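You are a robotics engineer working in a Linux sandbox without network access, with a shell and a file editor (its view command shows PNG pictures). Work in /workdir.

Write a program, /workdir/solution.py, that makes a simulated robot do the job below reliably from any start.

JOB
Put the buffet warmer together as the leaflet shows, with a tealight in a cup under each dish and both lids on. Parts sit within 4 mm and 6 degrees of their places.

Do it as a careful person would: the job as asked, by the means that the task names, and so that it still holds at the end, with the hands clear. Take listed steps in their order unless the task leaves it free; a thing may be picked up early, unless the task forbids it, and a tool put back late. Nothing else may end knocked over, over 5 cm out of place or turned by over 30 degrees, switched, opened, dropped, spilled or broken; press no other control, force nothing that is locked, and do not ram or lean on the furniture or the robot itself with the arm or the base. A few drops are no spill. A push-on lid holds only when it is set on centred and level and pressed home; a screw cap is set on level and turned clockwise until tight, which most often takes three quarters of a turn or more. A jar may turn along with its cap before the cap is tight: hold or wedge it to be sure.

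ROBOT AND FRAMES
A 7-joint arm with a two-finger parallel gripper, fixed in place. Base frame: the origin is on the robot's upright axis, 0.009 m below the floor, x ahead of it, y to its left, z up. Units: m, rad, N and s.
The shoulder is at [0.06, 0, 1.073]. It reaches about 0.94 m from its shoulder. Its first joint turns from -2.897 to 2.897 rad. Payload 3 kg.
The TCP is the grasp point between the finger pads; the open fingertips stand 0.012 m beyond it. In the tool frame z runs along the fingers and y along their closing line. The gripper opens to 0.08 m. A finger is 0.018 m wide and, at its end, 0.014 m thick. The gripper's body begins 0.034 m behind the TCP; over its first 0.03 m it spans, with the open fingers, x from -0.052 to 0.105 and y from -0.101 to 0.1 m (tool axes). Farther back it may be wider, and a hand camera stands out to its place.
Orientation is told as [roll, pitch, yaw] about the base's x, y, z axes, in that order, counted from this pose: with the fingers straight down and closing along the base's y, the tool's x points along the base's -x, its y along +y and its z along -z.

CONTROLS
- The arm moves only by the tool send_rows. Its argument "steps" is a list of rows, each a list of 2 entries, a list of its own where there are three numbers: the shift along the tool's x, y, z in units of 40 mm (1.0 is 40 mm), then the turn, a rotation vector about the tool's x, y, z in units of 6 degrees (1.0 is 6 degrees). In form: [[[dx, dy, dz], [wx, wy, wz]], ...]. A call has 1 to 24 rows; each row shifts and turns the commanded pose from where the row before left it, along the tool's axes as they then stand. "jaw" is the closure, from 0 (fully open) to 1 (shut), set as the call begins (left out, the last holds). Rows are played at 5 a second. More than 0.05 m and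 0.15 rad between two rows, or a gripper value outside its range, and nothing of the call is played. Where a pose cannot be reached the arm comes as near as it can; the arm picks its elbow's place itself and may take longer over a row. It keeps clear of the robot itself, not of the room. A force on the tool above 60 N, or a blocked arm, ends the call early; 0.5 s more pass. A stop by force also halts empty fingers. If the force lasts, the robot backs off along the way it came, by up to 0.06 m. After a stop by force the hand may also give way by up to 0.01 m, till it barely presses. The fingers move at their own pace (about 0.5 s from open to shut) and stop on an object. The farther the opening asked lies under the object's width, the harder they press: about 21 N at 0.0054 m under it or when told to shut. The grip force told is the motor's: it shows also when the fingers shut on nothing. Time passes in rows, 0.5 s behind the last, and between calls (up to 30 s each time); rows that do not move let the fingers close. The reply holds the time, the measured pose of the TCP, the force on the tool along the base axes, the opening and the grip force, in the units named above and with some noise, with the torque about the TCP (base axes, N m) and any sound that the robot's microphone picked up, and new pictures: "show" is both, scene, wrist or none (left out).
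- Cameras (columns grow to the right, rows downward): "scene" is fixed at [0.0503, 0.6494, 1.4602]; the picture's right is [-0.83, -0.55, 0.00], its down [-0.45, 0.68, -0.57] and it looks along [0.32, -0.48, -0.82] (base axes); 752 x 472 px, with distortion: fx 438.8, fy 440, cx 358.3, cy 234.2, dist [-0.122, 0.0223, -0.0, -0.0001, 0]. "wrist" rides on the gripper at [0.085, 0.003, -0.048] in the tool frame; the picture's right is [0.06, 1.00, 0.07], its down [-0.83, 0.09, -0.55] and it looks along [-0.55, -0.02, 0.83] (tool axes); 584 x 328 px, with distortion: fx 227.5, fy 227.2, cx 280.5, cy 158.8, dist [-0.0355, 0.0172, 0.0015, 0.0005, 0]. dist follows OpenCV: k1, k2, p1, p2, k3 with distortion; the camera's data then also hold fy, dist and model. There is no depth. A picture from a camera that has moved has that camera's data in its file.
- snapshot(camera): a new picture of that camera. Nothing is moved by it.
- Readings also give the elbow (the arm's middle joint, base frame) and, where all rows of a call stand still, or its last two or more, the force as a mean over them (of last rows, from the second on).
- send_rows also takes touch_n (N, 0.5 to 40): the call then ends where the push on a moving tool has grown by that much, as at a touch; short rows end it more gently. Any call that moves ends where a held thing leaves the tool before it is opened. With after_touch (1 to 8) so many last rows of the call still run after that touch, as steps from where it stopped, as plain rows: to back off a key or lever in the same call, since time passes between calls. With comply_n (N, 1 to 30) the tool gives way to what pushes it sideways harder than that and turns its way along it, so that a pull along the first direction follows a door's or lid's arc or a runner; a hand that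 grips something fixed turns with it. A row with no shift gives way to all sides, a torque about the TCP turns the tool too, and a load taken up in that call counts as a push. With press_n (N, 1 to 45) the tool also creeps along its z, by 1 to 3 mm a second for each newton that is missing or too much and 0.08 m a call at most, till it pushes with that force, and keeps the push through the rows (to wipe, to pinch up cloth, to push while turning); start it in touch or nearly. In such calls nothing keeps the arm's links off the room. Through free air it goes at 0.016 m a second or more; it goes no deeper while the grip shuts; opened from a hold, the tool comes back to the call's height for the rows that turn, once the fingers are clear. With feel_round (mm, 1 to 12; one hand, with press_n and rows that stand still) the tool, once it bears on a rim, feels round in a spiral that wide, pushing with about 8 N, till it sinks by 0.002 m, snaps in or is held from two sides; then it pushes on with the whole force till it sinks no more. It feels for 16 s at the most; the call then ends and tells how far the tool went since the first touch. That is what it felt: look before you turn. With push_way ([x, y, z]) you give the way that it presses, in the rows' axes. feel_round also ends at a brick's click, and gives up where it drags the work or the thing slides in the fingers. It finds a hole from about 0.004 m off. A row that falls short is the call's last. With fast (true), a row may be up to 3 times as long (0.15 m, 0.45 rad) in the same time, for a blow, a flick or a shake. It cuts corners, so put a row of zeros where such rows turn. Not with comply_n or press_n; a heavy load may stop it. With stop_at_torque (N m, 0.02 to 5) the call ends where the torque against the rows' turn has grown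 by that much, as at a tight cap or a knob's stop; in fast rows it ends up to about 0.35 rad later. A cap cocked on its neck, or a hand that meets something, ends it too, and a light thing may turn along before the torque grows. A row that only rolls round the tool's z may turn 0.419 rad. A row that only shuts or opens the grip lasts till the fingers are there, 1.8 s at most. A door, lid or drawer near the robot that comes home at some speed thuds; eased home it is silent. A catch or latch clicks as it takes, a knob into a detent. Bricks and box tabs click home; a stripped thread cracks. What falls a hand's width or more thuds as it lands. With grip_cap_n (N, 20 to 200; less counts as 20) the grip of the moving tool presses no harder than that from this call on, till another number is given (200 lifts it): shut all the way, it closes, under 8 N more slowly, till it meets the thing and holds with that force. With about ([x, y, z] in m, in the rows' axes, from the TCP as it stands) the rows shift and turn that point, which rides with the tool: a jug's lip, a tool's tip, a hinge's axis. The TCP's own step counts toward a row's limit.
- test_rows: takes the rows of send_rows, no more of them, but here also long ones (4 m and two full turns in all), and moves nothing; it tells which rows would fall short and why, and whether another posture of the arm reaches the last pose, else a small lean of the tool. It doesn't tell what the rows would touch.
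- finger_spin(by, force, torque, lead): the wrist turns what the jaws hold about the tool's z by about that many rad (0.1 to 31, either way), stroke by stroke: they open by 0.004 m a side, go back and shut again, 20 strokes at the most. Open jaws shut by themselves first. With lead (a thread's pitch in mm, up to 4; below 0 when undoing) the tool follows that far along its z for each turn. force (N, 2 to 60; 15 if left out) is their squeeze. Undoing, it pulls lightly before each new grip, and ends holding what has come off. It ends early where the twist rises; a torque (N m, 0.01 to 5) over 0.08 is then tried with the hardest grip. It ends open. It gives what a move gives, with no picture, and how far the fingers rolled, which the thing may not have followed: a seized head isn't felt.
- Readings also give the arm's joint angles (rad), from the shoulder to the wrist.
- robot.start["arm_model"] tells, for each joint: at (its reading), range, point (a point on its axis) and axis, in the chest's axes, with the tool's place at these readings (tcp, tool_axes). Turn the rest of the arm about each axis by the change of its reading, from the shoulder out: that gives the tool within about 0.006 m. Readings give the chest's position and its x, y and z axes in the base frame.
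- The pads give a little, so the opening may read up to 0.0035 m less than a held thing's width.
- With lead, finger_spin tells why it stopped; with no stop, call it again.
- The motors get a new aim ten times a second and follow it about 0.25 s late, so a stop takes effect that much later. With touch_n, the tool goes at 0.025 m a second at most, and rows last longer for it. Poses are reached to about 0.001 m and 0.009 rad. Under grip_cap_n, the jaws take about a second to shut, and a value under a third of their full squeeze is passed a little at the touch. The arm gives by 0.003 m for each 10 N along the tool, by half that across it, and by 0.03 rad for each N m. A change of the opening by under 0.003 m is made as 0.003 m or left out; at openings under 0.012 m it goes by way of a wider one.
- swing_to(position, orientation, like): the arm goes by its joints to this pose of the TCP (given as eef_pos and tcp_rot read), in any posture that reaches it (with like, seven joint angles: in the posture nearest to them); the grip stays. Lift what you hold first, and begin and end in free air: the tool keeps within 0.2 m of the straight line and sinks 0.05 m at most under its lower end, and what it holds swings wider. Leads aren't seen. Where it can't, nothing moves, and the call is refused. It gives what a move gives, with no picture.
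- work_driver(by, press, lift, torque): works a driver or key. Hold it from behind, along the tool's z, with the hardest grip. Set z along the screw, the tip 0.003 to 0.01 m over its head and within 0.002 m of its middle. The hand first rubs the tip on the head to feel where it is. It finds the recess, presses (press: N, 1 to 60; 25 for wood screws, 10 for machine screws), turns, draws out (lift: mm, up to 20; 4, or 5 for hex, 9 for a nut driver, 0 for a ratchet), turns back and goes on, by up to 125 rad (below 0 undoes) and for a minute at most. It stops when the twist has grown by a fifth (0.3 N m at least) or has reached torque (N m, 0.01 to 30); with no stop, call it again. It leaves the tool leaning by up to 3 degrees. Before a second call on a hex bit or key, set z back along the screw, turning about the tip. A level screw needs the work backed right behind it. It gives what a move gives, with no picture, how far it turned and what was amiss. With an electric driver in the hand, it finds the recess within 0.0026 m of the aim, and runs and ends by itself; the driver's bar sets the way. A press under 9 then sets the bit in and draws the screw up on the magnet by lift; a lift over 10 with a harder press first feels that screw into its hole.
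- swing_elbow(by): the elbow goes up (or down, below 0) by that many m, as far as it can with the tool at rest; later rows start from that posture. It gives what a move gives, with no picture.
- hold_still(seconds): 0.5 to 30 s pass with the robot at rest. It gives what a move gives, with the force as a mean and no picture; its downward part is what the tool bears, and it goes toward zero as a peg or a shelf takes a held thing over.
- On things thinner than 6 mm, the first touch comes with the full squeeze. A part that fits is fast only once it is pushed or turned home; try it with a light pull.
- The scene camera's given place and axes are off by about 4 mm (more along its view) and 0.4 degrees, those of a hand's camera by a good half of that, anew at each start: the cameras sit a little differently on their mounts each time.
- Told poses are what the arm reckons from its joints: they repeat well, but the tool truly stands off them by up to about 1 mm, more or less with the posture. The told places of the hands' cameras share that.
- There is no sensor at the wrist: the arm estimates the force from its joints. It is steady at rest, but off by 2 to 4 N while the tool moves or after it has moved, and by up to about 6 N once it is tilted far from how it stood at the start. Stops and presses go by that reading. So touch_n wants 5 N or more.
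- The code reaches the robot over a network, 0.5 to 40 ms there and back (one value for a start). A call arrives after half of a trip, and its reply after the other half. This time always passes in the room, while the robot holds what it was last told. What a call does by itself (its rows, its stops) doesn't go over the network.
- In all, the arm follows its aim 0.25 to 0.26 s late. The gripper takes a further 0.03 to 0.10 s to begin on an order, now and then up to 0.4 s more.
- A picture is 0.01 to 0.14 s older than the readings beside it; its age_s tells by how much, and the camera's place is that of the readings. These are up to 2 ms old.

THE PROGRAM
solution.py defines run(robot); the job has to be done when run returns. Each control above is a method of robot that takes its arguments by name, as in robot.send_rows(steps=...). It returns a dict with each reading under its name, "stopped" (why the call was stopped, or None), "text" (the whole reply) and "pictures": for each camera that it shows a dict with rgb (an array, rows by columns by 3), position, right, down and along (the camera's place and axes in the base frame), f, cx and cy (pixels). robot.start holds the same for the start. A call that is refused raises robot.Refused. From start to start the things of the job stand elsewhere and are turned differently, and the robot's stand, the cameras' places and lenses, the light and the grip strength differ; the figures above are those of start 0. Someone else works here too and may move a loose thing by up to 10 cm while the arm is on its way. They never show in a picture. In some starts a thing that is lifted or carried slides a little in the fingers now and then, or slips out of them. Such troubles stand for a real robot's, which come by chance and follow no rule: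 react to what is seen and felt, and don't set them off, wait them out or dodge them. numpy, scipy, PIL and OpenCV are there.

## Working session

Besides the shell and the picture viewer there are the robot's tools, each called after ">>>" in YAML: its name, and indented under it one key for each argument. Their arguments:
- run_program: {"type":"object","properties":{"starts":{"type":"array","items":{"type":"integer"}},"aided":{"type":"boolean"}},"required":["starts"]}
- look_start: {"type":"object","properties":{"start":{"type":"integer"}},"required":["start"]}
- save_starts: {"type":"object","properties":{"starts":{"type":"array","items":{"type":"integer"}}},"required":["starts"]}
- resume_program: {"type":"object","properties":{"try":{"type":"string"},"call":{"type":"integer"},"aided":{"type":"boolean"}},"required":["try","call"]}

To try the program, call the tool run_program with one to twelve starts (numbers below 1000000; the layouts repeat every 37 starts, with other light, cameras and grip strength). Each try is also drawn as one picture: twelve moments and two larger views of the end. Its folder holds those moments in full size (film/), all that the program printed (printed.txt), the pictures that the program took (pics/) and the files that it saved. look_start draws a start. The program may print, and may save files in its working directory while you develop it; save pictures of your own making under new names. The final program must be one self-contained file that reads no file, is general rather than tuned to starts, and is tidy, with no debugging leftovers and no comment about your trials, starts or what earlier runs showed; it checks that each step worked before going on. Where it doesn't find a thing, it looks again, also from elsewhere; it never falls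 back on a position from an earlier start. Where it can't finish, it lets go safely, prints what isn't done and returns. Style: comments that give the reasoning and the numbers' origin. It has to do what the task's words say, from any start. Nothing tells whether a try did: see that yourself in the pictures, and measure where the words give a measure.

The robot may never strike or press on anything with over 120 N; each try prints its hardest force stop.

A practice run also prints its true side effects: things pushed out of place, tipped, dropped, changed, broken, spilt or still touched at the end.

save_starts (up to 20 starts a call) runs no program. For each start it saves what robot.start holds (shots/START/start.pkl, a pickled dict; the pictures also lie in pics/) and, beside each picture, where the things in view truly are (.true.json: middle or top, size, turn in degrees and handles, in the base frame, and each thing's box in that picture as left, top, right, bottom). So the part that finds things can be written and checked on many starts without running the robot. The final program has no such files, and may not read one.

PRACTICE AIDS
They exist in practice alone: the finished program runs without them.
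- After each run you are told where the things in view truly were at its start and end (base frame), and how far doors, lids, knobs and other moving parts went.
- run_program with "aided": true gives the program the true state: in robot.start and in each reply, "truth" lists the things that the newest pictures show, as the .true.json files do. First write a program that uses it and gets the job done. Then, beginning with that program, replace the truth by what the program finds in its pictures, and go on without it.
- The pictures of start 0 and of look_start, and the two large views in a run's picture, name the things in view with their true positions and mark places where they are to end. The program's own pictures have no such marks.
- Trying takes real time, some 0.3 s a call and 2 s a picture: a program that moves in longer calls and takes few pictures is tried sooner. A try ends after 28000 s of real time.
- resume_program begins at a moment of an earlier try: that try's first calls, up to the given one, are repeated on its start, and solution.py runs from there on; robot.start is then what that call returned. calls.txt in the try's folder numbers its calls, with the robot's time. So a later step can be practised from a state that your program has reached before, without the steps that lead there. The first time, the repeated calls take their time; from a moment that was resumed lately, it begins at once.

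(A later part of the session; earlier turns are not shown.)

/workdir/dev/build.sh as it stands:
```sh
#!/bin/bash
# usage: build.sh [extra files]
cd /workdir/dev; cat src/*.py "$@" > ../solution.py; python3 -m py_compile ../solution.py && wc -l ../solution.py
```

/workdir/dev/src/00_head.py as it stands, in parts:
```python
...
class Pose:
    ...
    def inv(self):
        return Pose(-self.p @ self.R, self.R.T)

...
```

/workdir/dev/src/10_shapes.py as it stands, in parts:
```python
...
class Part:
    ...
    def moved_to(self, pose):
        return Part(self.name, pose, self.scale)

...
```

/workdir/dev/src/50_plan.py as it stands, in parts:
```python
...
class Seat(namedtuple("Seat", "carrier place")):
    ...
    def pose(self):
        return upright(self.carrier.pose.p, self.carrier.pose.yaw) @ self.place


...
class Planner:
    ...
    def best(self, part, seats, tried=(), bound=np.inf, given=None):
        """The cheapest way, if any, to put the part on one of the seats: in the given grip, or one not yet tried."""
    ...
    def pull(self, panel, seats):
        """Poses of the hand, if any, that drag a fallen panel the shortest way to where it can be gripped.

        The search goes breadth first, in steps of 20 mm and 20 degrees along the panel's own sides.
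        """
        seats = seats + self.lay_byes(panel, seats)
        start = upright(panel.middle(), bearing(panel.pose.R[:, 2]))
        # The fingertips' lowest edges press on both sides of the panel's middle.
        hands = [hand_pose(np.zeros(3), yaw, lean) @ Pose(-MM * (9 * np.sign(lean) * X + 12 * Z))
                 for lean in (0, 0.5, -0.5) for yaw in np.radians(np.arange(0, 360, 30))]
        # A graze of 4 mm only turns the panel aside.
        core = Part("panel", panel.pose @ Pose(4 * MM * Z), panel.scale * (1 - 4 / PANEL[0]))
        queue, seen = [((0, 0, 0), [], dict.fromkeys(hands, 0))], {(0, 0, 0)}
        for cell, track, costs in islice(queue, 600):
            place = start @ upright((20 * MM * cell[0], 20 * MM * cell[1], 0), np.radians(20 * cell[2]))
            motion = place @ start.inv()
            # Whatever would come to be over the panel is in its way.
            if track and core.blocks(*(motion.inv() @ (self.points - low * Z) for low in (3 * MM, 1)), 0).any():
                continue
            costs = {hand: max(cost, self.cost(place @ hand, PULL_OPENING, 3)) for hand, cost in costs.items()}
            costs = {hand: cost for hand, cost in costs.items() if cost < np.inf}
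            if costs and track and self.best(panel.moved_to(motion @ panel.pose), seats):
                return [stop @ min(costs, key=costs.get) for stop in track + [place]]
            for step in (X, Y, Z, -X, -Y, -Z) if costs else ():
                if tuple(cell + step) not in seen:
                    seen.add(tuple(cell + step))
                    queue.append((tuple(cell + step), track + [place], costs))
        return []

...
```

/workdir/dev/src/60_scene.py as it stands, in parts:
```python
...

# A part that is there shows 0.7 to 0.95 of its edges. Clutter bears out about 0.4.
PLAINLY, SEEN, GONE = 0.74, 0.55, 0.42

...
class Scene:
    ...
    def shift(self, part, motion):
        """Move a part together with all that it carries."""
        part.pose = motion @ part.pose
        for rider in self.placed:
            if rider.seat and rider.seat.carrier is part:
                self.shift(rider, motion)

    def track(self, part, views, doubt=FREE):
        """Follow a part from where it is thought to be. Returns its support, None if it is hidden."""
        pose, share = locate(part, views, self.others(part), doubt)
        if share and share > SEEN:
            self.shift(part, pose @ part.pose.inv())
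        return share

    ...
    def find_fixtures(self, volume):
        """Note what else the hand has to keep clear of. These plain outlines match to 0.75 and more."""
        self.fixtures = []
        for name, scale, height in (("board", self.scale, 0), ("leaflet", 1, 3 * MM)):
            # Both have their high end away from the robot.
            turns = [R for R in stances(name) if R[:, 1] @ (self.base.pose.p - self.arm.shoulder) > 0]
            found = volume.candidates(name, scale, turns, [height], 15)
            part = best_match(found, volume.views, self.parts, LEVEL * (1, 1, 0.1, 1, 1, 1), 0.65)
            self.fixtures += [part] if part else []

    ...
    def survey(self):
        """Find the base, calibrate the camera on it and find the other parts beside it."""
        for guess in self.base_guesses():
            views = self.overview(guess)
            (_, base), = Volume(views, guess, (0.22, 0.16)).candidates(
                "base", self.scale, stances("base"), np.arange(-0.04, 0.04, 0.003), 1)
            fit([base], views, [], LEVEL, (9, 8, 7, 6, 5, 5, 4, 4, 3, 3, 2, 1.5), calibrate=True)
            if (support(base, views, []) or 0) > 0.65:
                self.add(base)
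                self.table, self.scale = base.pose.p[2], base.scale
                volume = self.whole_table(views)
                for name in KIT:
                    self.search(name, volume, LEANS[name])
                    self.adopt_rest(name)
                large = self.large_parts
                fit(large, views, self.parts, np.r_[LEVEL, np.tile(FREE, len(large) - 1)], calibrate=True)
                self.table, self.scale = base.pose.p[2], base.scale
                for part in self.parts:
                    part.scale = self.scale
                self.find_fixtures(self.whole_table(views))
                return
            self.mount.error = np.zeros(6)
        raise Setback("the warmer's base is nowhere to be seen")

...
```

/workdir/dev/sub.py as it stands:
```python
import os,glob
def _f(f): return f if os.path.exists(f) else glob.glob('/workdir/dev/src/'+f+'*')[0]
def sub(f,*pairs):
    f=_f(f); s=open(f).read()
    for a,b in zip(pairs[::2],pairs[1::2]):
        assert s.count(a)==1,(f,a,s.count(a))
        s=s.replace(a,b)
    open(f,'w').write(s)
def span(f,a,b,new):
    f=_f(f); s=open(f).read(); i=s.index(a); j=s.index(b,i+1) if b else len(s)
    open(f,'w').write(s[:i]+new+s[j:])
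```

```bash
cd /workdir/dev; cat t42.py; cat > /tmp/e.py <<'E'
from sub import *
sub('60','''# A part that is there shows 0.7 to 0.95 of its edges. Clutter bears out about 0.4.
PLAINLY, SEEN, GONE = 0.74, 0.55, 0.42''','''# A part that is there shows 0.7 to 0.95 of its edges. Clutter bears out about 0.4.
PLAINLY, FIRMLY, SEEN, GONE = 0.74, 0.65, 0.55, 0.42''',
'''        if share and share > SEEN:
            self.shift(part, pose @ part.pose.inv())''','''        # All places are counted from the base, so it takes more to believe that it has moved.
        if share and share > (FIRMLY if part is self.base else SEEN):
            self.shift(part, pose @ part.pose.inv())''',
'(1, 1, 0.1, 1, 1, 1), 0.65)','(1, 1, 0.1, 1, 1, 1), FIRMLY)',
'or 0) > 0.65:','or 0) > FIRMLY:')
sub('50','''        """Poses of the hand, if any, that drag a fallen panel the shortest way to where it can be gripped.

        The search goes breadth first, in steps of 20 mm and 20 degrees along the panel's own sides.
''','''        """Poses of the hand, if any, that drag a fallen panel a short way to where it is well gripped.

        The search goes breadth first, in steps of 20 mm and 20 degrees along the panel's own sides.
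''',
'''        queue, seen = [((0, 0, 0), [], dict.fromkeys(hands, 0))], {(0, 0, 0)}
''','''        queue, seen = [((0, 0, 0), [], dict.fromkeys(hands, 0))], {(0, 0, 0)}
        path, bound = [], np.inf
''',
'''            if costs and track and self.best(panel.moved_to(motion @ panel.pose), seats):
                return [stop @ min(costs, key=costs.get) for stop in track + [place]]
''','''            toll = 0.25 * len(track)
            plan = costs and track and self.best(panel.moved_to(motion @ panel.pose), seats, bound=bound - toll)
            if plan:
                path, bound = [stop @ min(costs, key=costs.get) for stop in track + [place]], plan.cost + toll
''',
'''                    queue.append((tuple(cell + step), track + [place], costs))
        return []''','''                    queue.append((tuple(cell + step), track + [place], costs))
        return path''')
E
PYTHONPATH=. python3 /tmp/e.py; ./build.sh x_log.py; grep -n "STOCK\|PICK\|Setback" ../runs/035_start93/notes.txt | head -30;  grep -n "STOCK\|Setback" ../runs/033_start93/notes.txt | head
```

```text
from mkresume import *
import time
run,call=sys.argv[1],int(sys.argv[2]); ST=state(run,call,*sys.argv[3:]); R=Run(run)
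b=restore(types.SimpleNamespace(start=R.LOG[call][2]),ST); s=b.scene
p=[p for p in s.loose if p.name=='panel'][0]; pl=Planner(s,p); t=time.time()
for h in pl.pull(p,b.free_seats('panel')): print(h.p,s.arm.spin(h),split_turn(h.R)[1],(h@tip_points(0))[:,2].min())
print(p.middle(),time.time()-t)
2107 ../solution.py
6:  2 STOCK
14: 32 Setback: the panel could not be gripped where it was.
15: 34 STOCK
21: 56 Setback: the panel could not be gripped where it was.
22: 58 STOCK
29: 82 PICK panel cost 7.61 [-31.6, 12.8, 93.6] lean [  0. 130.  -0.] q [ 0.21  1.47  0.    0.71  0.17  0.35 -3.37] ('board', 0)
35:102 Setback: the panel hangs so that it cannot be set in.
37:110 STOCK
41:125 PICK panel cost 7.97 [31.6, 12.7, 95.5] lean [  0. -60.   0.] q [0.23 1.31 0.   0.71 0.11 1.64 0.2 ] ('base', 0)
45:134 Setback: the part slipped out of the fingers.
46:136 STOCK
51:150 PICK panel cost 9.80 [31.6, 12.7, 95.5] lean [  0. -60.   0.] q [0.23 1.33 0.   0.68 0.11 1.65 0.19] ('base', 0)
60:187 PICK panel cost 0.09 [0.0, 0.0, 76.2] lean [0. 0. 0.] q [ 0.86  0.78  0.    1.56 -0.06  0.81  0.3 ] ('base', 0)
8: 44 Setback: the part slipped out of the fingers.
9: 46 STOCK
57:212 Setback: the part slipped out of the fingers.
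58:214 STOCK
73:258 Setback: the panel cannot be gripped where it is.
74:260 STOCK
77:273 Setback: the panel cannot be gripped where it is.
78:275 STOCK
85:289 Setback: the panel cannot be gripped where it is.
86:291 STOCK
```

```bash
cd /workdir/dev; time python3 t42.py 033_start93 260; time python3 t42.py 035_start93 34 033_start93
```

```text
[0.8222 0.2591 0.7589] 3.304005564951878 [ 0.   0.5 -0. ] 0.7440241070579348
[0.8349 0.2436 0.7589] 3.304005564951878 [ 0.   0.5 -0. ] 0.7440241070579348
[0.8476 0.2281 0.7589] 3.3040055649518782 [ 0.   0.5 -0. ] 0.7440241070579348
[0.8602 0.2126 0.7589] 3.3040055649518774 [ 0.   0.5 -0. ] 0.7440241070579348
[0.8602 0.2119 0.7589] 2.9549397145530127 [0.  0.5 0. ] 0.7440241070579348
[0.8201 0.2587 0.744 ] 72.8749167919159
[0.8604 0.2103 0.7606] 2.953962973205491 [ 0.   0.5 -0. ] 0.7457478318432532
[0.8605 0.2111 0.7606] 3.3030288236043566 [-0.   0.5  0. ] 0.7457478318432532
[0.8671 0.1922 0.7606] 3.303028823604357 [-0.   0.5  0. ] 0.7457478318432532
[0.8736 0.1733 0.7606] 3.3030288236043566 [-0.   0.5  0. ] 0.7457478318432532
[0.8548 0.1667 0.7606] 3.3030288236043566 [-0.   0.5  0. ] 0.7457478318432532
[0.8614 0.1478 0.7606] 3.303028823604356 [-0.   0.5  0. ] 0.7457478318432532
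[0.8425 0.1412 0.7606] 3.3030288236043566 [-0.   0.5  0. ] 0.7457478318432532
[0.8583 0.2107 0.7457] 57.69156312942505
real	1m16.608s
user	1m15.978s
sys	0m0.169s

real	1m1.101s
user	1m1.165s
sys	0m0.119s
```

>>> run_program:
  starts: [51,90,115,117,118,119,120,121,122,123,124,125]
  aided: true

```text
start 51: the program ran to its end; ended at 767 s after 429 calls; force stops 0; side effects: none; picture: runs/036_start51/film.png
truly, at the start (base frame, m): warmer base middle [0.443, 0.543, 0.757], turned -49.0 degrees; top frame middle [0.306, 0.437, 0.758], turned -50.0 degrees; side panel middle [0.623, 0.378, 0.805], turned 136.0 degrees; burner cup middle [0.588, 0.286, 0.759], turned 73.0 degrees; tealight middle [0.568, 0.337, 0.763], turned 16.0 degrees; small steel dish middle [0.133, 0.575, 0.777], turned -118.0 degrees; small steel lid middle [0.225, 0.674, 0.769], turned -139.0 degrees; side panel middle [0.656, 0.413, 0.805], turned 136.0 degrees; burner cup middle [0.656, 0.211, 0.752], turned 112.0 degrees; tealight middle [0.714, 0.286, 0.756], turned -29.0 degrees; small steel dish middle [0.029, 0.685, 0.777], turned 146.0 degrees; small steel lid middle [0.187, 0.81, 0.769], turned -157.0 degrees; serving board middle [0.136, 0.677, 0.748], turned -47.0 degrees
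truly, at the end (base frame, m): warmer base middle [0.443, 0.543, 0.757], turned -49.0 degrees; top frame middle [0.443, 0.543, 0.862], turned -48.0 degrees; side panel middle [0.521, 0.455, 0.805], turned -139.0 degrees; small steel dish middle [0.479, 0.5, 0.829], turned 132.0 degrees; small steel lid middle [0.48, 0.501, 0.864], turned 132.0 degrees; side panel middle [0.366, 0.633, 0.805], turned -139.0 degrees; small steel dish middle [0.406, 0.584, 0.829], turned 132.0 degrees; small steel lid middle [0.406, 0.584, 0.864], turned 131.0 degrees; serving board middle [0.136, 0.677, 0.748], turned -47.0 degrees; buffet warmer leaflet middle [0.625, 0.742, 0.877], turned -46.0 degrees
426 The buffet warmer is complete.
429 c 1,1,z16 1,0,z16|t -0,1,z25 -0,2,z25|p -1,1,z63 0,1,z63|f 0,0,z121|d 1,-1,z87 0,-1,z87|l 1,0,z124 0,-1,z124

start 90: the program ran to its end; ended at 727 s after 411 calls; force stops 0; side effects: none; picture: runs/036_start90/film.png
truly, at the start (base frame, m): warmer base middle [0.619, 0.535, 0.755], turned 132.0 degrees; top frame middle [0.473, 0.422, 0.757], turned -56.0 degrees; side panel middle [0.767, 0.311, 0.803], turned -80.0 degrees; burner cup middle [0.614, 0.285, 0.758], turned -36.0 degrees; tealight middle [0.697, 0.29, 0.762], turned -92.0 degrees; small steel dish middle [0.36, 0.838, 0.775], turned -51.0 degrees; small steel lid middle [0.225, 0.772, 0.767], turned 157.0 degrees; side panel middle [0.791, 0.336, 0.803], turned 119.0 degrees; burner cup middle [0.706, 0.155, 0.75], turned 13.0 degrees; tealight middle [0.832, 0.241, 0.759], turned -18.0 degrees; small steel dish middle [0.453, 0.727, 0.775], turned 116.0 degrees; small steel lid middle [0.318, 0.657, 0.767], turned -47.0 degrees; serving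 board middle [0.349, 0.743, 0.747], turned -51.0 degrees
truly, at the end (base frame, m): warmer base middle [0.619, 0.535, 0.755], turned 132.0 degrees; top frame middle [0.62, 0.535, 0.86], turned -48.0 degrees; side panel middle [0.699, 0.448, 0.804], turned -138.0 degrees; burner cup middle [0.582, 0.576, 0.759], turned -78.0 degrees; tealight middle [0.582, 0.576, 0.767], turned -55.0 degrees; small steel dish middle [0.657, 0.493, 0.827], turned -48.0 degrees; small steel lid middle [0.657, 0.493, 0.862], turned 132.0 degrees; side panel middle [0.54, 0.622, 0.804], turned -138.0 degrees; burner cup middle [0.656, 0.495, 0.759], turned 85.0 degrees; tealight middle [0.657, 0.495, 0.767], turned -58.0 degrees; small steel dish middle [0.583, 0.576, 0.827], turned 133.0 degrees; small steel lid middle [0.583, 0.576, 0.862], turned -47.0 degrees; serving board middle [0.349, 0.743, 0.747], turned -51.0 degrees; buffet warmer leaflet middle [0.836, 0.671, 0.875], turned -45.0 degrees
408 The buffet warmer is complete.
411 c 0,0,z18 0,-1,z18|t 0,0,z26 -0,-1,z26|p -1,-1,z64 -0,0,z64|f -1,-1,z122|d -2,-0,z88 -0,-1,z88|l -2,-0,z124 -0,-1,z124

start 115: the program ran to its end; ended at 844 s after 470 calls; force stops 0; side effects: none; picture: runs/036_start115/film.png
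truly, at the start (base frame, m): warmer base middle [0.556, 0.573, 0.754], turned -49.0 degrees; top frame middle [0.427, 0.445, 0.755], turned -57.0 degrees; side panel middle [0.711, 0.361, 0.801], turned 129.0 degrees; burner cup middle [0.826, 0.278, 0.748], turned 6.0 degrees; tealight middle [0.666, 0.362, 0.76], turned 150.0 degrees; small steel dish middle [0.153, 0.737, 0.773], turned 169.0 degrees; small steel lid middle [0.262, 0.632, 0.765], turned 140.0 degrees; side panel middle [0.749, 0.392, 0.801], turned 129.0 degrees; burner cup middle [0.584, 0.305, 0.756], turned 98.0 degrees; tealight middle [0.712, 0.189, 0.752], turned 72.0 degrees; small steel dish middle [0.283, 0.816, 0.773], turned 51.0 degrees; small steel lid middle [0.383, 0.722, 0.765], turned -51.0 degrees; serving board middle [0.288, 0.73, 0.744], turned -51.0 degrees
truly, at the end (base frame, m): warmer base middle [0.556, 0.573, 0.754], turned -49.0 degrees; top frame middle [0.556, 0.573, 0.86], turned -49.0 degrees; side panel middle [0.634, 0.483, 0.802], turned -139.0 degrees; burner cup middle [0.519, 0.615, 0.757], turned 80.0 degrees; small steel dish middle [0.521, 0.615, 0.826], turned 131.0 degrees; small steel lid middle [0.521, 0.616, 0.861], turned 131.0 degrees; side panel middle [0.477, 0.663, 0.802], turned -139.0 degrees; burner cup middle [0.592, 0.531, 0.757], turned 137.0 degrees; small steel dish middle [0.592, 0.531, 0.826], turned -50.0 degrees; small steel lid middle [0.593, 0.53, 0.861], turned -50.0 degrees; serving board middle [0.288, 0.73, 0.744], turned -51.0 degrees; buffet warmer leaflet middle [0.756, 0.747, 0.873], turned -66.0 degrees
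138 Setback: the tealight has been moved.
467 The buffet warmer is complete.
470 c -0,-0,z17 -0,-0,z17|t 0,0,z26 0,-1,z26|p -0,-0,z63 -0,-1,z63|f 0,0,z123|d 1,1,z88 -0,-0,z88|l 0,2,z124 1,-0,z124

start 117: the program ran to its end; ended at 751 s after 433 calls; force stops 0; side effects: none; picture: runs/036_start117/film.png
truly, at the start (base frame, m): warmer base middle [0.49, 0.44, 0.755], turned -41.0 degrees; top frame middle [0.346, 0.361, 0.757], turned -40.0 degrees; side panel middle [0.614, 0.217, 0.801], turned 114.0 degrees; burner cup middle [0.492, 0.199, 0.757], turned 36.0 degrees; tealight middle [0.547, 0.185, 0.761], turned -113.0 degrees; small steel dish middle [0.275, 0.826, 0.772], turned 139.0 degrees; small steel lid middle [0.084, 0.649, 0.765], turned 87.0 degrees; side panel middle [0.674, 0.243, 0.801], turned 124.0 degrees; burner cup middle [0.649, 0.099, 0.75], turned 47.0 degrees; tealight middle [0.718, 0.139, 0.754], turned 166.0 degrees; small steel dish middle [0.317, 0.661, 0.774], turned 68.0 degrees; small steel lid middle [0.173, 0.539, 0.765], turned 125.0 degrees; slotted board middle [0.589, 0.2, 0.754], turned -56.0 degrees
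truly, at the end (base frame, m): warmer base middle [0.49, 0.44, 0.755], turned -41.0 degrees; top frame middle [0.489, 0.44, 0.858], turned -41.0 degrees; side panel middle [0.577, 0.364, 0.802], turned -131.0 degrees; small steel dish middle [0.449, 0.475, 0.825], turned 139.0 degrees; small steel lid middle [0.529, 0.405, 0.859], turned -42.0 degrees; side panel middle [0.403, 0.516, 0.802], turned -131.0 degrees; small steel dish middle [0.529, 0.404, 0.825], turned -42.0 degrees; small steel lid middle [0.449, 0.474, 0.859], turned 139.0 degrees; slotted board middle [0.589, 0.2, 0.754], turned -56.0 degrees; buffet warmer leaflet middle [0.714, 0.642, 0.875], turned -53.0 degrees
430 The buffet warmer is complete.
433 c 0,0,z17 1,0,z17|t 1,1,z25 -0,-0,z25|p 0,-0,z64 -0,0,z64|f -1,-1,z123|d -0,-0,z88 -1,-2,z88|l -1,-1,z124 0,-1,z124

start 118: the program ran to its end; ended at 1704 s after 787 calls; force stops 0; side effects: warmer dish0 was dropped, not set down; picture: runs/036_start118/film.png
truly, at the start (base frame, m): warmer base middle [0.617, 0.385, 0.761], turned -50.0 degrees; top frame middle [0.475, 0.269, 0.763], turned -50.0 degrees; side panel middle [0.769, 0.179, 0.807], turned -88.0 degrees; burner cup middle [0.643, 0.147, 0.764], turned 81.0 degrees; tealight middle [0.705, 0.189, 0.767], turned -43.0 degrees; small steel dish middle [0.421, 0.707, 0.78], turned 37.0 degrees; small steel lid middle [0.484, 0.577, 0.772], turned 104.0 degrees; side panel middle [0.805, 0.233, 0.807], turned 134.0 degrees; burner cup middle [0.728, 0.09, 0.764], turned 8.0 degrees; tealight middle [0.805, 0.048, 0.76], turned 160.0 degrees; small steel dish middle [0.279, 0.635, 0.78], turned -98.0 degrees; small steel lid middle [0.364, 0.497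, 0.772], turned 147.0 degrees; serving board middle [0.389, 0.593, 0.752], turned -48.0 degrees
truly, at the end (base frame, m): warmer base middle [0.617, 0.385, 0.761], turned -50.0 degrees; top frame middle [0.617, 0.384, 0.863], turned -50.0 degrees; side panel middle [0.543, 0.473, 0.808], turned -140.0 degrees; burner cup middle [0.583, 0.426, 0.765], turned 114.0 degrees; tealight middle [0.583, 0.426, 0.772], turned -11.0 degrees; small steel dish middle [0.392, 0.683, 0.798], turned 37.0 degrees; small steel lid middle [0.484, 0.577, 0.772], turned 104.0 degrees; side panel middle [0.691, 0.298, 0.808], turned -140.0 degrees; burner cup middle [0.652, 0.345, 0.765], turned 48.0 degrees; tealight middle [0.653, 0.344, 0.772], turned -160.0 degrees; small steel dish middle [0.583, 0.424, 0.831], turned -50.0 degrees; small steel lid middle [0.364, 0.497, 0.772], turned 147.0 degrees; serving board middle [0.389, 0.593, 0.752], turned -48.0 degrees; buffet warmer leaflet middle [0.894, 0.514, 0.881], turned -46.0 degrees; slotted board middle [0.737, 0.153, 0.76], turned -49.0 degrees
35 Setback: the cup has been moved.
347 Setback: the part slipped out of the fingers.
418 Setback: no dish is in sight.
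433 Setback: the dish cannot be made out.
469 Setback: no dish is in sight.
505 Setback: no dish is in sight.
538 Setback: no dish is in sight.
574 Setback: no dish is in sight.
607 Setback: no dish is in sight.
623 Setback: the dish cannot be made out.
639 Setback: the dish cannot be made out.
655 Setback: the dish cannot be made out.
671 Setback: the dish cannot be made out.
687 Setback: the dish cannot be made out.
703 Setback: the dish cannot be made out.
720 Setback: the dish cannot be made out.
735 Setback: the dish cannot be made out.
752 Setback: the dish cannot be made out.
769 Setback: the dish cannot be made out.
784 Setback: the dish cannot be made out.
784 Stopped, because there were too many setbacks. Not done: 1 x dish, 2 x lid.
787 c 0,0,z17 -0,1,z17|t 0,0,z25 1,1,z25|p -1,-0,z63 0,1,z63|f 1,-1,z122|d -320,19,z52t72 2,-1,z88|l -179,22,z25 -195,-122,z25

start 119: the program ran to its end; ended at 992 s after 545 calls; force stops 0; side effects: none; picture: runs/036_start119/film.png
truly, at the start (base frame, m): warmer base middle [0.453, 0.59, 0.75], turned -33.0 degrees; top frame middle [0.331, 0.457, 0.751], turned -49.0 degrees; side panel middle [0.603, 0.409, 0.795], turned 142.0 degrees; burner cup middle [0.648, 0.22, 0.745], turned -99.0 degrees; tealight middle [0.515, 0.304, 0.756], turned -153.0 degrees; small steel dish middle [0.177, 0.805, 0.769], turned -127.0 degrees; small steel lid middle [0.283, 0.666, 0.761], turned -65.0 degrees; side panel middle [0.623, 0.457, 0.795], turned 147.0 degrees; burner cup middle [0.729, 0.334, 0.745], turned -117.0 degrees; tealight middle [0.588, 0.286, 0.756], turned -156.0 degrees; small steel dish middle [0.043, 0.723, 0.769], turned 83.0 degrees; small steel lid middle [0.146, 0.622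, 0.761], turned -58.0 degrees; slotted board middle [0.568, 0.363, 0.749], turned -34.0 degrees
truly, at the end (base frame, m): warmer base middle [0.454, 0.591, 0.75], turned -33.0 degrees; top frame middle [0.319, 0.446, 0.751], turned -52.0 degrees; side panel middle [0.574, 0.376, 0.746], turned 147.0 degrees; burner cup middle [0.498, 0.563, 0.753], turned -51.0 degrees; tealight middle [0.409, 0.619, 0.761], turned -139.0 degrees; small steel dish middle [0.177, 0.805, 0.769], turned -127.0 degrees; small steel lid middle [0.283, 0.666, 0.761], turned -65.0 degrees; side panel middle [0.549, 0.529, 0.796], turned 57.0 degrees; burner cup middle [0.41, 0.619, 0.753], turned -63.0 degrees; tealight middle [0.498, 0.564, 0.761], turned -161.0 degrees; small steel dish middle [0.043, 0.723, 0.769], turned 83.0 degrees; small steel lid middle [0.146, 0.622, 0.761], turned -58.0 degrees; slotted board middle [0.583, 0.389, 0.749], turned -34.0 degrees; buffet warmer leaflet middle [0.685, 0.743, 0.87], turned -46.0 degrees
142 Setback: the part slipped out of the fingers.
208 Setback: the part slipped out of the fingers.
242 Setback: the part slipped out of the fingers.
284 Setback: the part slipped out of the fingers.
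347 Setback: the panel hangs so that it cannot be set in.
424 Setback: the part slipped out of the fingers.
456 Setback: the part slipped out of the fingers.
460 Setback: the hand's aim is out of reach.
492 Setback: the panel hangs so that it cannot be set in.
502 Setback: the hand's aim is out of reach.
506 Setback: the hand's aim is out of reach.
510 Setback: the hand's aim is out of reach.
514 Setback: the hand's aim is out of reach.
518 Setback: the hand's aim is out of reach.
522 Setback: the hand's aim is out of reach.
526 Setback: the hand's aim is out of reach.
530 Setback: the hand's aim is out of reach.
534 Setback: the hand's aim is out of reach.
538 Setback: the hand's aim is out of reach.
542 Setback: the hand's aim is out of reach.
542 Stopped, because there were too many setbacks. Not done: 1 x panel, 1 x frame, 2 x dish, 2 x lid.
545 c -1,0,z16 1,-0,z16|t -0,-1,z25 -1,1,z25|p 105,-115,z9t90 1,-0,z63|f -34,-195,z14|d -296,29,z34 -364,-113,z34|l -132,-30,z25t5 -222,-142,z25

start 120: the program ran to its end; ended at 914 s after 502 calls; force stops 0; side effects: none; picture: runs/036_start120/film.png
truly, at the start (base frame, m): warmer base middle [0.567, 0.477, 0.75], turned -49.0 degrees; top frame middle [0.435, 0.37, 0.752], turned 124.0 degrees; side panel middle [0.724, 0.281, 0.798], turned 133.0 degrees; burner cup middle [0.577, 0.235, 0.752], turned 41.0 degrees; tealight middle [0.682, 0.085, 0.749], turned 30.0 degrees; small steel dish middle [0.236, 0.55, 0.769], turned 71.0 degrees; small steel lid middle [0.145, 0.682, 0.761], turned -171.0 degrees; side panel middle [0.748, 0.314, 0.798], turned 133.0 degrees; burner cup middle [0.661, 0.16, 0.752], turned 144.0 degrees; tealight middle [0.634, 0.267, 0.756], turned 79.0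 degrees; small steel dish middle [0.364, 0.65, 0.769], turned -21.0 degrees; small steel lid middle [0.267, 0.769, 0.761], turned 103.0 degrees; serving board middle [0.274, 0.66, 0.741], turned -57.0 degrees
truly, at the end (base frame, m): warmer base middle [0.567, 0.477, 0.75], turned -49.0 degrees; top frame middle [0.568, 0.476, 0.855], turned 131.0 degrees; side panel middle [0.644, 0.388, 0.798], turned -139.0 degrees; burner cup middle [0.532, 0.518, 0.753], turned 45.0 degrees; tealight middle [0.603, 0.434, 0.761], turned 145.0 degrees; small steel dish middle [0.531, 0.518, 0.822], turned -49.0 degrees; small steel lid middle [0.603, 0.434, 0.857], turned 131.0 degrees; side panel middle [0.49, 0.566, 0.798], turned -139.0 degrees; burner cup middle [0.603, 0.435, 0.753], turned -147.0 degrees; tealight middle [0.532, 0.517, 0.761], turned 90.0 degrees; small steel dish middle [0.603, 0.434, 0.822], turned -49.0 degrees; small steel lid middle [0.531, 0.518, 0.857], turned 131.0 degrees; serving board middle [0.274, 0.66, 0.741], turned -57.0 degrees; slotted board middle [0.677, 0.247, 0.749], turned -47.0 degrees
150 Setback: the hand met something.
247 Setback: the part slipped out of the fingers.
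451 Setback: the lid does not yet sit right.
499 The buffet warmer is complete.
502 c 1,0,z17 0,-0,z17|t 1,-1,z25 2,-0,z25|p -0,-0,z63 0,0,z63|f 1,0,z122|d 1,-0,z88 1,-1,z88|l 1,-1,z124 1,-0,z124

start 121: the program ran to its end; ended at 960 s after 541 calls; force stops 0; side effects: none; picture: runs/036_start121/film.png
truly, at the start (base frame, m): warmer base middle [0.581, 0.347, 0.751], turned -58.0 degrees; top frame middle [0.445, 0.261, 0.753], turned -52.0 degrees; side panel middle [0.688, 0.115, 0.797], turned 143.0 degrees; burner cup middle [0.824, 0.048, 0.746], turned 18.0 degrees; tealight middle [0.579, 0.072, 0.757], turned -75.0 degrees; small steel dish middle [0.415, 0.686, 0.77], turned 14.0 degrees; small steel lid middle [0.254, 0.483, 0.762], turned -13.0 degrees; side panel middle [0.751, 0.156, 0.797], turned -28.0 degrees; burner cup middle [0.62, 0.132, 0.754], turned -51.0 degrees; tealight middle [0.683, 0.076, 0.757], turned -169.0 degrees; small steel dish middle [0.244, 0.625, 0.77], turned 48.0 degrees; small steel lid middle [0.413, 0.519, 0.762], turned 167.0 degrees; slotted board middle [0.681, 0.095, 0.75], turned -49.0 degrees
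truly, at the end (base frame, m): warmer base middle [0.581, 0.348, 0.751], turned -58.0 degrees; top frame middle [0.582, 0.348, 0.852], turned -58.0 degrees; side panel middle [0.521, 0.444, 0.798], turned -148.0 degrees; burner cup middle [0.61, 0.303, 0.755], turned 6.0 degrees; small steel dish middle [0.609, 0.303, 0.821], turned -59.0 degrees; small steel lid middle [0.61, 0.303, 0.853], turned -59.0 degrees; side panel middle [0.641, 0.252, 0.798], turned 32.0 degrees; burner cup middle [0.554, 0.392, 0.755], turned -19.0 degrees; small steel dish middle [0.554, 0.392, 0.821], turned -58.0 degrees; small steel lid middle [0.554, 0.392, 0.853], turned 122.0 degrees; serving board middle [0.313, 0.569, 0.743], turned -71.0 degrees; buffet warmer leaflet middle [0.753, 0.545, 0.871], turned -48.0 degrees
38 Setback: the part slipped out of the fingers.
67 Setback: the part slipped out of the fingers.
131 Setback: the part slipped out of the fingers.
538 The buffet warmer is complete.
541 c 1,1,z17 1,0,z17|t 0,1,z25 0,-0,z25|p 0,-0,z64 -0,0,z64|f 1,1,z122|d 0,-0,z88 1,0,z88|l 1,1,z123 1,0,z123

start 122: the program ran to its end; ended at 814 s after 465 calls; force stops 0; side effects: none; picture: runs/036_start122/film.png
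truly, at the start (base frame, m): warmer base middle [0.455, 0.475, 0.755], turned -44.0 degrees; top frame middle [0.326, 0.356, 0.756], turned 146.0 degrees; side panel middle [0.616, 0.298, 0.803], turned 138.0 degrees; burner cup middle [0.481, 0.235, 0.757], turned -78.0 degrees; tealight middle [0.588, 0.267, 0.761], turned -121.0 degrees; small steel dish middle [0.109, 0.715, 0.775], turned -135.0 degrees; small steel lid middle [0.12, 0.514, 0.766], turned -49.0 degrees; side panel middle [0.656, 0.347, 0.803], turned -36.0 degrees; burner cup middle [0.721, 0.229, 0.749], turned -170.0 degrees; tealight middle [0.61, 0.135, 0.753], turned -21.0 degrees; small steel dish middle [-0.011, 0.633, 0.775], turned 103.0 degrees; small steel lid middle [0.244, 0.642, 0.766], turned 142.0 degrees; slotted board middle [0.583, 0.262, 0.753], turned -42.0 degrees
truly, at the end (base frame, m): warmer base middle [0.454, 0.476, 0.755], turned -44.0 degrees; top frame middle [0.454, 0.475, 0.862], turned 135.0 degrees; side panel middle [0.368, 0.56, 0.804], turned -134.0 degrees; small steel dish middle [0.494, 0.435, 0.828], turned 135.0 degrees; small steel lid middle [0.494, 0.436, 0.863], turned -45.0 degrees; side panel middle [0.54, 0.392, 0.804], turned 46.0 degrees; small steel dish middle [0.413, 0.514, 0.828], turned 135.0 degrees; small steel lid middle [0.413, 0.515, 0.863], turned 136.0 degrees; serving board middle [0.14, 0.622, 0.746], turned -40.0 degrees; buffet warmer leaflet middle [0.58, 0.743, 0.874], turned -24.0 degrees
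462 The buffet warmer is complete.
465 c 0,0,z16 0,-1,z16|t -0,-0,z24 -0,-2,z24|p 0,1,z63 -0,-1,z63|f 1,-1,z122|d 1,-2,z87 0,-1,z87|l 0,-1,z123 -0,-0,z123

start 123: the program ran to its end; ended at 770 s after 455 calls; force stops 0; side effects: none; picture: runs/036_start123/film.png
truly, at the start (base frame, m): warmer base middle [0.555, 0.519, 0.763], turned -55.0 degrees; top frame middle [0.421, 0.387, 0.764], turned -57.0 degrees; side panel middle [0.703, 0.296, 0.811], turned 130.0 degrees; burner cup middle [0.545, 0.253, 0.765], turned -169.0 degrees; tealight middle [0.635, 0.278, 0.769], turned 105.0 degrees; small steel dish middle [0.373, 0.709, 0.782], turned 43.0 degrees; small steel lid middle [0.154, 0.667, 0.774], turned 25.0 degrees; side panel middle [0.715, 0.337, 0.811], turned 118.0 degrees; burner cup middle [0.691, 0.123, 0.757], turned 167.0 degrees; tealight middle [0.609, 0.179, 0.769], turned 154.0 degrees; small steel dish middle [0.282, 0.59, 0.782], turned 138.0 degrees; small steel lid middle [0.247, 0.776, 0.774], turned 140.0 degrees; slotted board middle [0.665, 0.265, 0.761], turned -50.0 degrees
truly, at the end (base frame, m): warmer base middle [0.555, 0.519, 0.763], turned -55.0 degrees; top frame middle [0.555, 0.518, 0.87], turned -55.0 degrees; side panel middle [0.485, 0.617, 0.812], turned -145.0 degrees; small steel dish middle [0.587, 0.473, 0.836], turned -55.0 degrees; small steel lid middle [0.589, 0.473, 0.872], turned -55.0 degrees; side panel middle [0.625, 0.42, 0.812], turned -145.0 degrees; small steel dish middle [0.523, 0.563, 0.836], turned 125.0 degrees; small steel lid middle [0.523, 0.563, 0.872], turned 125.0 degrees; serving board middle [0.268, 0.693, 0.753], turned -35.0 degrees; buffet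 warmer leaflet middle [0.752, 0.626, 0.882], turned -46.0 degrees
452 The buffet warmer is complete.
455 c -0,-1,z17 2,1,z17|t -0,-1,z25 2,0,z25|p 0,-1,z64 1,1,z64|f 1,-1,z122|d -0,-0,z88 2,-1,z88|l 1,1,z124 2,-1,z124

start 124: the program ran to its end; ended at 762 s after 434 calls; force stops 0; side effects: none; picture: runs/036_start124/film.png
truly, at the start (base frame, m): warmer base middle [0.551, 0.543, 0.754], turned -44.0 degrees; top frame middle [0.427, 0.441, 0.755], turned -47.0 degrees; side panel middle [0.691, 0.3, 0.8], turned -93.0 degrees; burner cup middle [0.552, 0.263, 0.756], turned 122.0 degrees; tealight middle [0.604, 0.207, 0.76], turned 16.0 degrees; small steel dish middle [0.29, 0.811, 0.772], turned 131.0 degrees; small steel lid middle [0.185, 0.719, 0.764], turned -139.0 degrees; side panel middle [0.746, 0.323, 0.8], turned 122.0 degrees; burner cup middle [0.686, 0.139, 0.748], turned -96.0 degrees; tealight middle [0.651, 0.293, 0.76], turned -3.0 degrees; small steel dish middle [0.385, 0.717, 0.772], turned -170.0 degrees; small steel lid middle [0.274, 0.631, 0.764], turned -46.0 degrees
truly, at the end (base frame, m): warmer base middle [0.551, 0.543, 0.754], turned -44.0 degrees; top frame middle [0.55, 0.541, 0.855], turned -44.0 degrees; side panel middle [0.632, 0.462, 0.801], turned -134.0 degrees; burner cup middle [0.512, 0.58, 0.757], turned 162.0 degrees; tealight middle [0.588, 0.505, 0.764], turned 16.0 degrees; small steel dish middle [0.513, 0.578, 0.824], turned 136.0 degrees; small steel lid middle [0.587, 0.505, 0.857], turned 135.0 degrees; side panel middle [0.468, 0.622, 0.801], turned -134.0 degrees; burner cup middle [0.588, 0.506, 0.757], turned -78.0 degrees; tealight middle [0.512, 0.579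, 0.764], turned -11.0 degrees; small steel dish middle [0.588, 0.504, 0.824], turned 136.0 degrees; small steel lid middle [0.513, 0.579, 0.857], turned -44.0 degrees; serving board middle [0.29, 0.727, 0.745], turned -52.0 degrees; buffet warmer leaflet middle [0.769, 0.678, 0.874], turned -57.0 degrees
431 The buffet warmer is complete.
434 c -0,-0,z17 -1,-1,z17|t -1,-2,z24 0,-1,z24|p -0,-2,z64 0,-1,z64|f 1,-2,z121|d 2,-1,z88 0,-2,z88|l -1,-2,z123 1,-1,z123

start 125: the program ran to its end; ended at 933 s after 537 calls; force stops 0; side effects: none; picture: runs/036_start125/film.png
truly, at the start (base frame, m): warmer base middle [0.443, 0.543, 0.757], turned -49.0 degrees; top frame middle [0.307, 0.437, 0.758], turned -50.0 degrees; side panel middle [0.623, 0.377, 0.805], turned 136.0 degrees; burner cup middle [0.588, 0.285, 0.759], turned 73.0 degrees; tealight middle [0.568, 0.337, 0.763], turned 16.0 degrees; small steel dish middle [0.134, 0.575, 0.777], turned -118.0 degrees; small steel lid middle [0.226, 0.674, 0.769], turned -139.0 degrees; side panel middle [0.657, 0.413, 0.805], turned 136.0 degrees; burner cup middle [0.656, 0.211, 0.752], turned 112.0 degrees; tealight middle [0.714, 0.286, 0.756], turned -29.0 degrees; small steel dish middle [0.029, 0.685, 0.777], turned 146.0 degrees; small steel lid middle [0.187, 0.81, 0.769], turned -157.0 degrees; slotted board middle [0.589, 0.342, 0.756], turned -44.0 degrees; serving board middle [0.136, 0.677, 0.748], turned -47.0 degrees; buffet warmer leaflet middle [0.626, 0.742, 0.877], turned -46.0 degrees
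truly, at the end (base frame, m): warmer base middle [0.443, 0.543, 0.757], turned -49.0 degrees; top frame middle [0.443, 0.543, 0.862], turned -49.0 degrees; side panel middle [0.52, 0.454, 0.805], turned -139.0 degrees; burner cup middle [0.479, 0.501, 0.76], turned 22.0 degrees; small steel dish middle [0.48, 0.5, 0.829], turned 131.0 degrees; small steel lid middle [0.479, 0.501, 0.864], turned 130.0 degrees; side panel middle [0.365, 0.632, 0.805], turned -139.0 degrees; burner cup middle [0.407, 0.586, 0.76], turned 150.0 degrees; small steel dish middle [0.406, 0.584, 0.829], turned 131.0 degrees; small steel lid middle [0.407, 0.585, 0.864], turned 131.0 degrees; serving board middle [0.136, 0.677, 0.748], turned -47.0 degrees; buffet warmer leaflet middle [0.626, 0.742, 0.877], turned -46.0 degrees
304 Setback: the frame has been moved.
534 The buffet warmer is complete.
537 c -0,-0,z16 -1,1,z16|t -0,1,z25 -1,-0,z25|p -1,-0,z63 0,-0,z63|f 0,0,z121|d 1,-0,z87 0,-1,z87|l -0,-0,z124 0,0,z124
```

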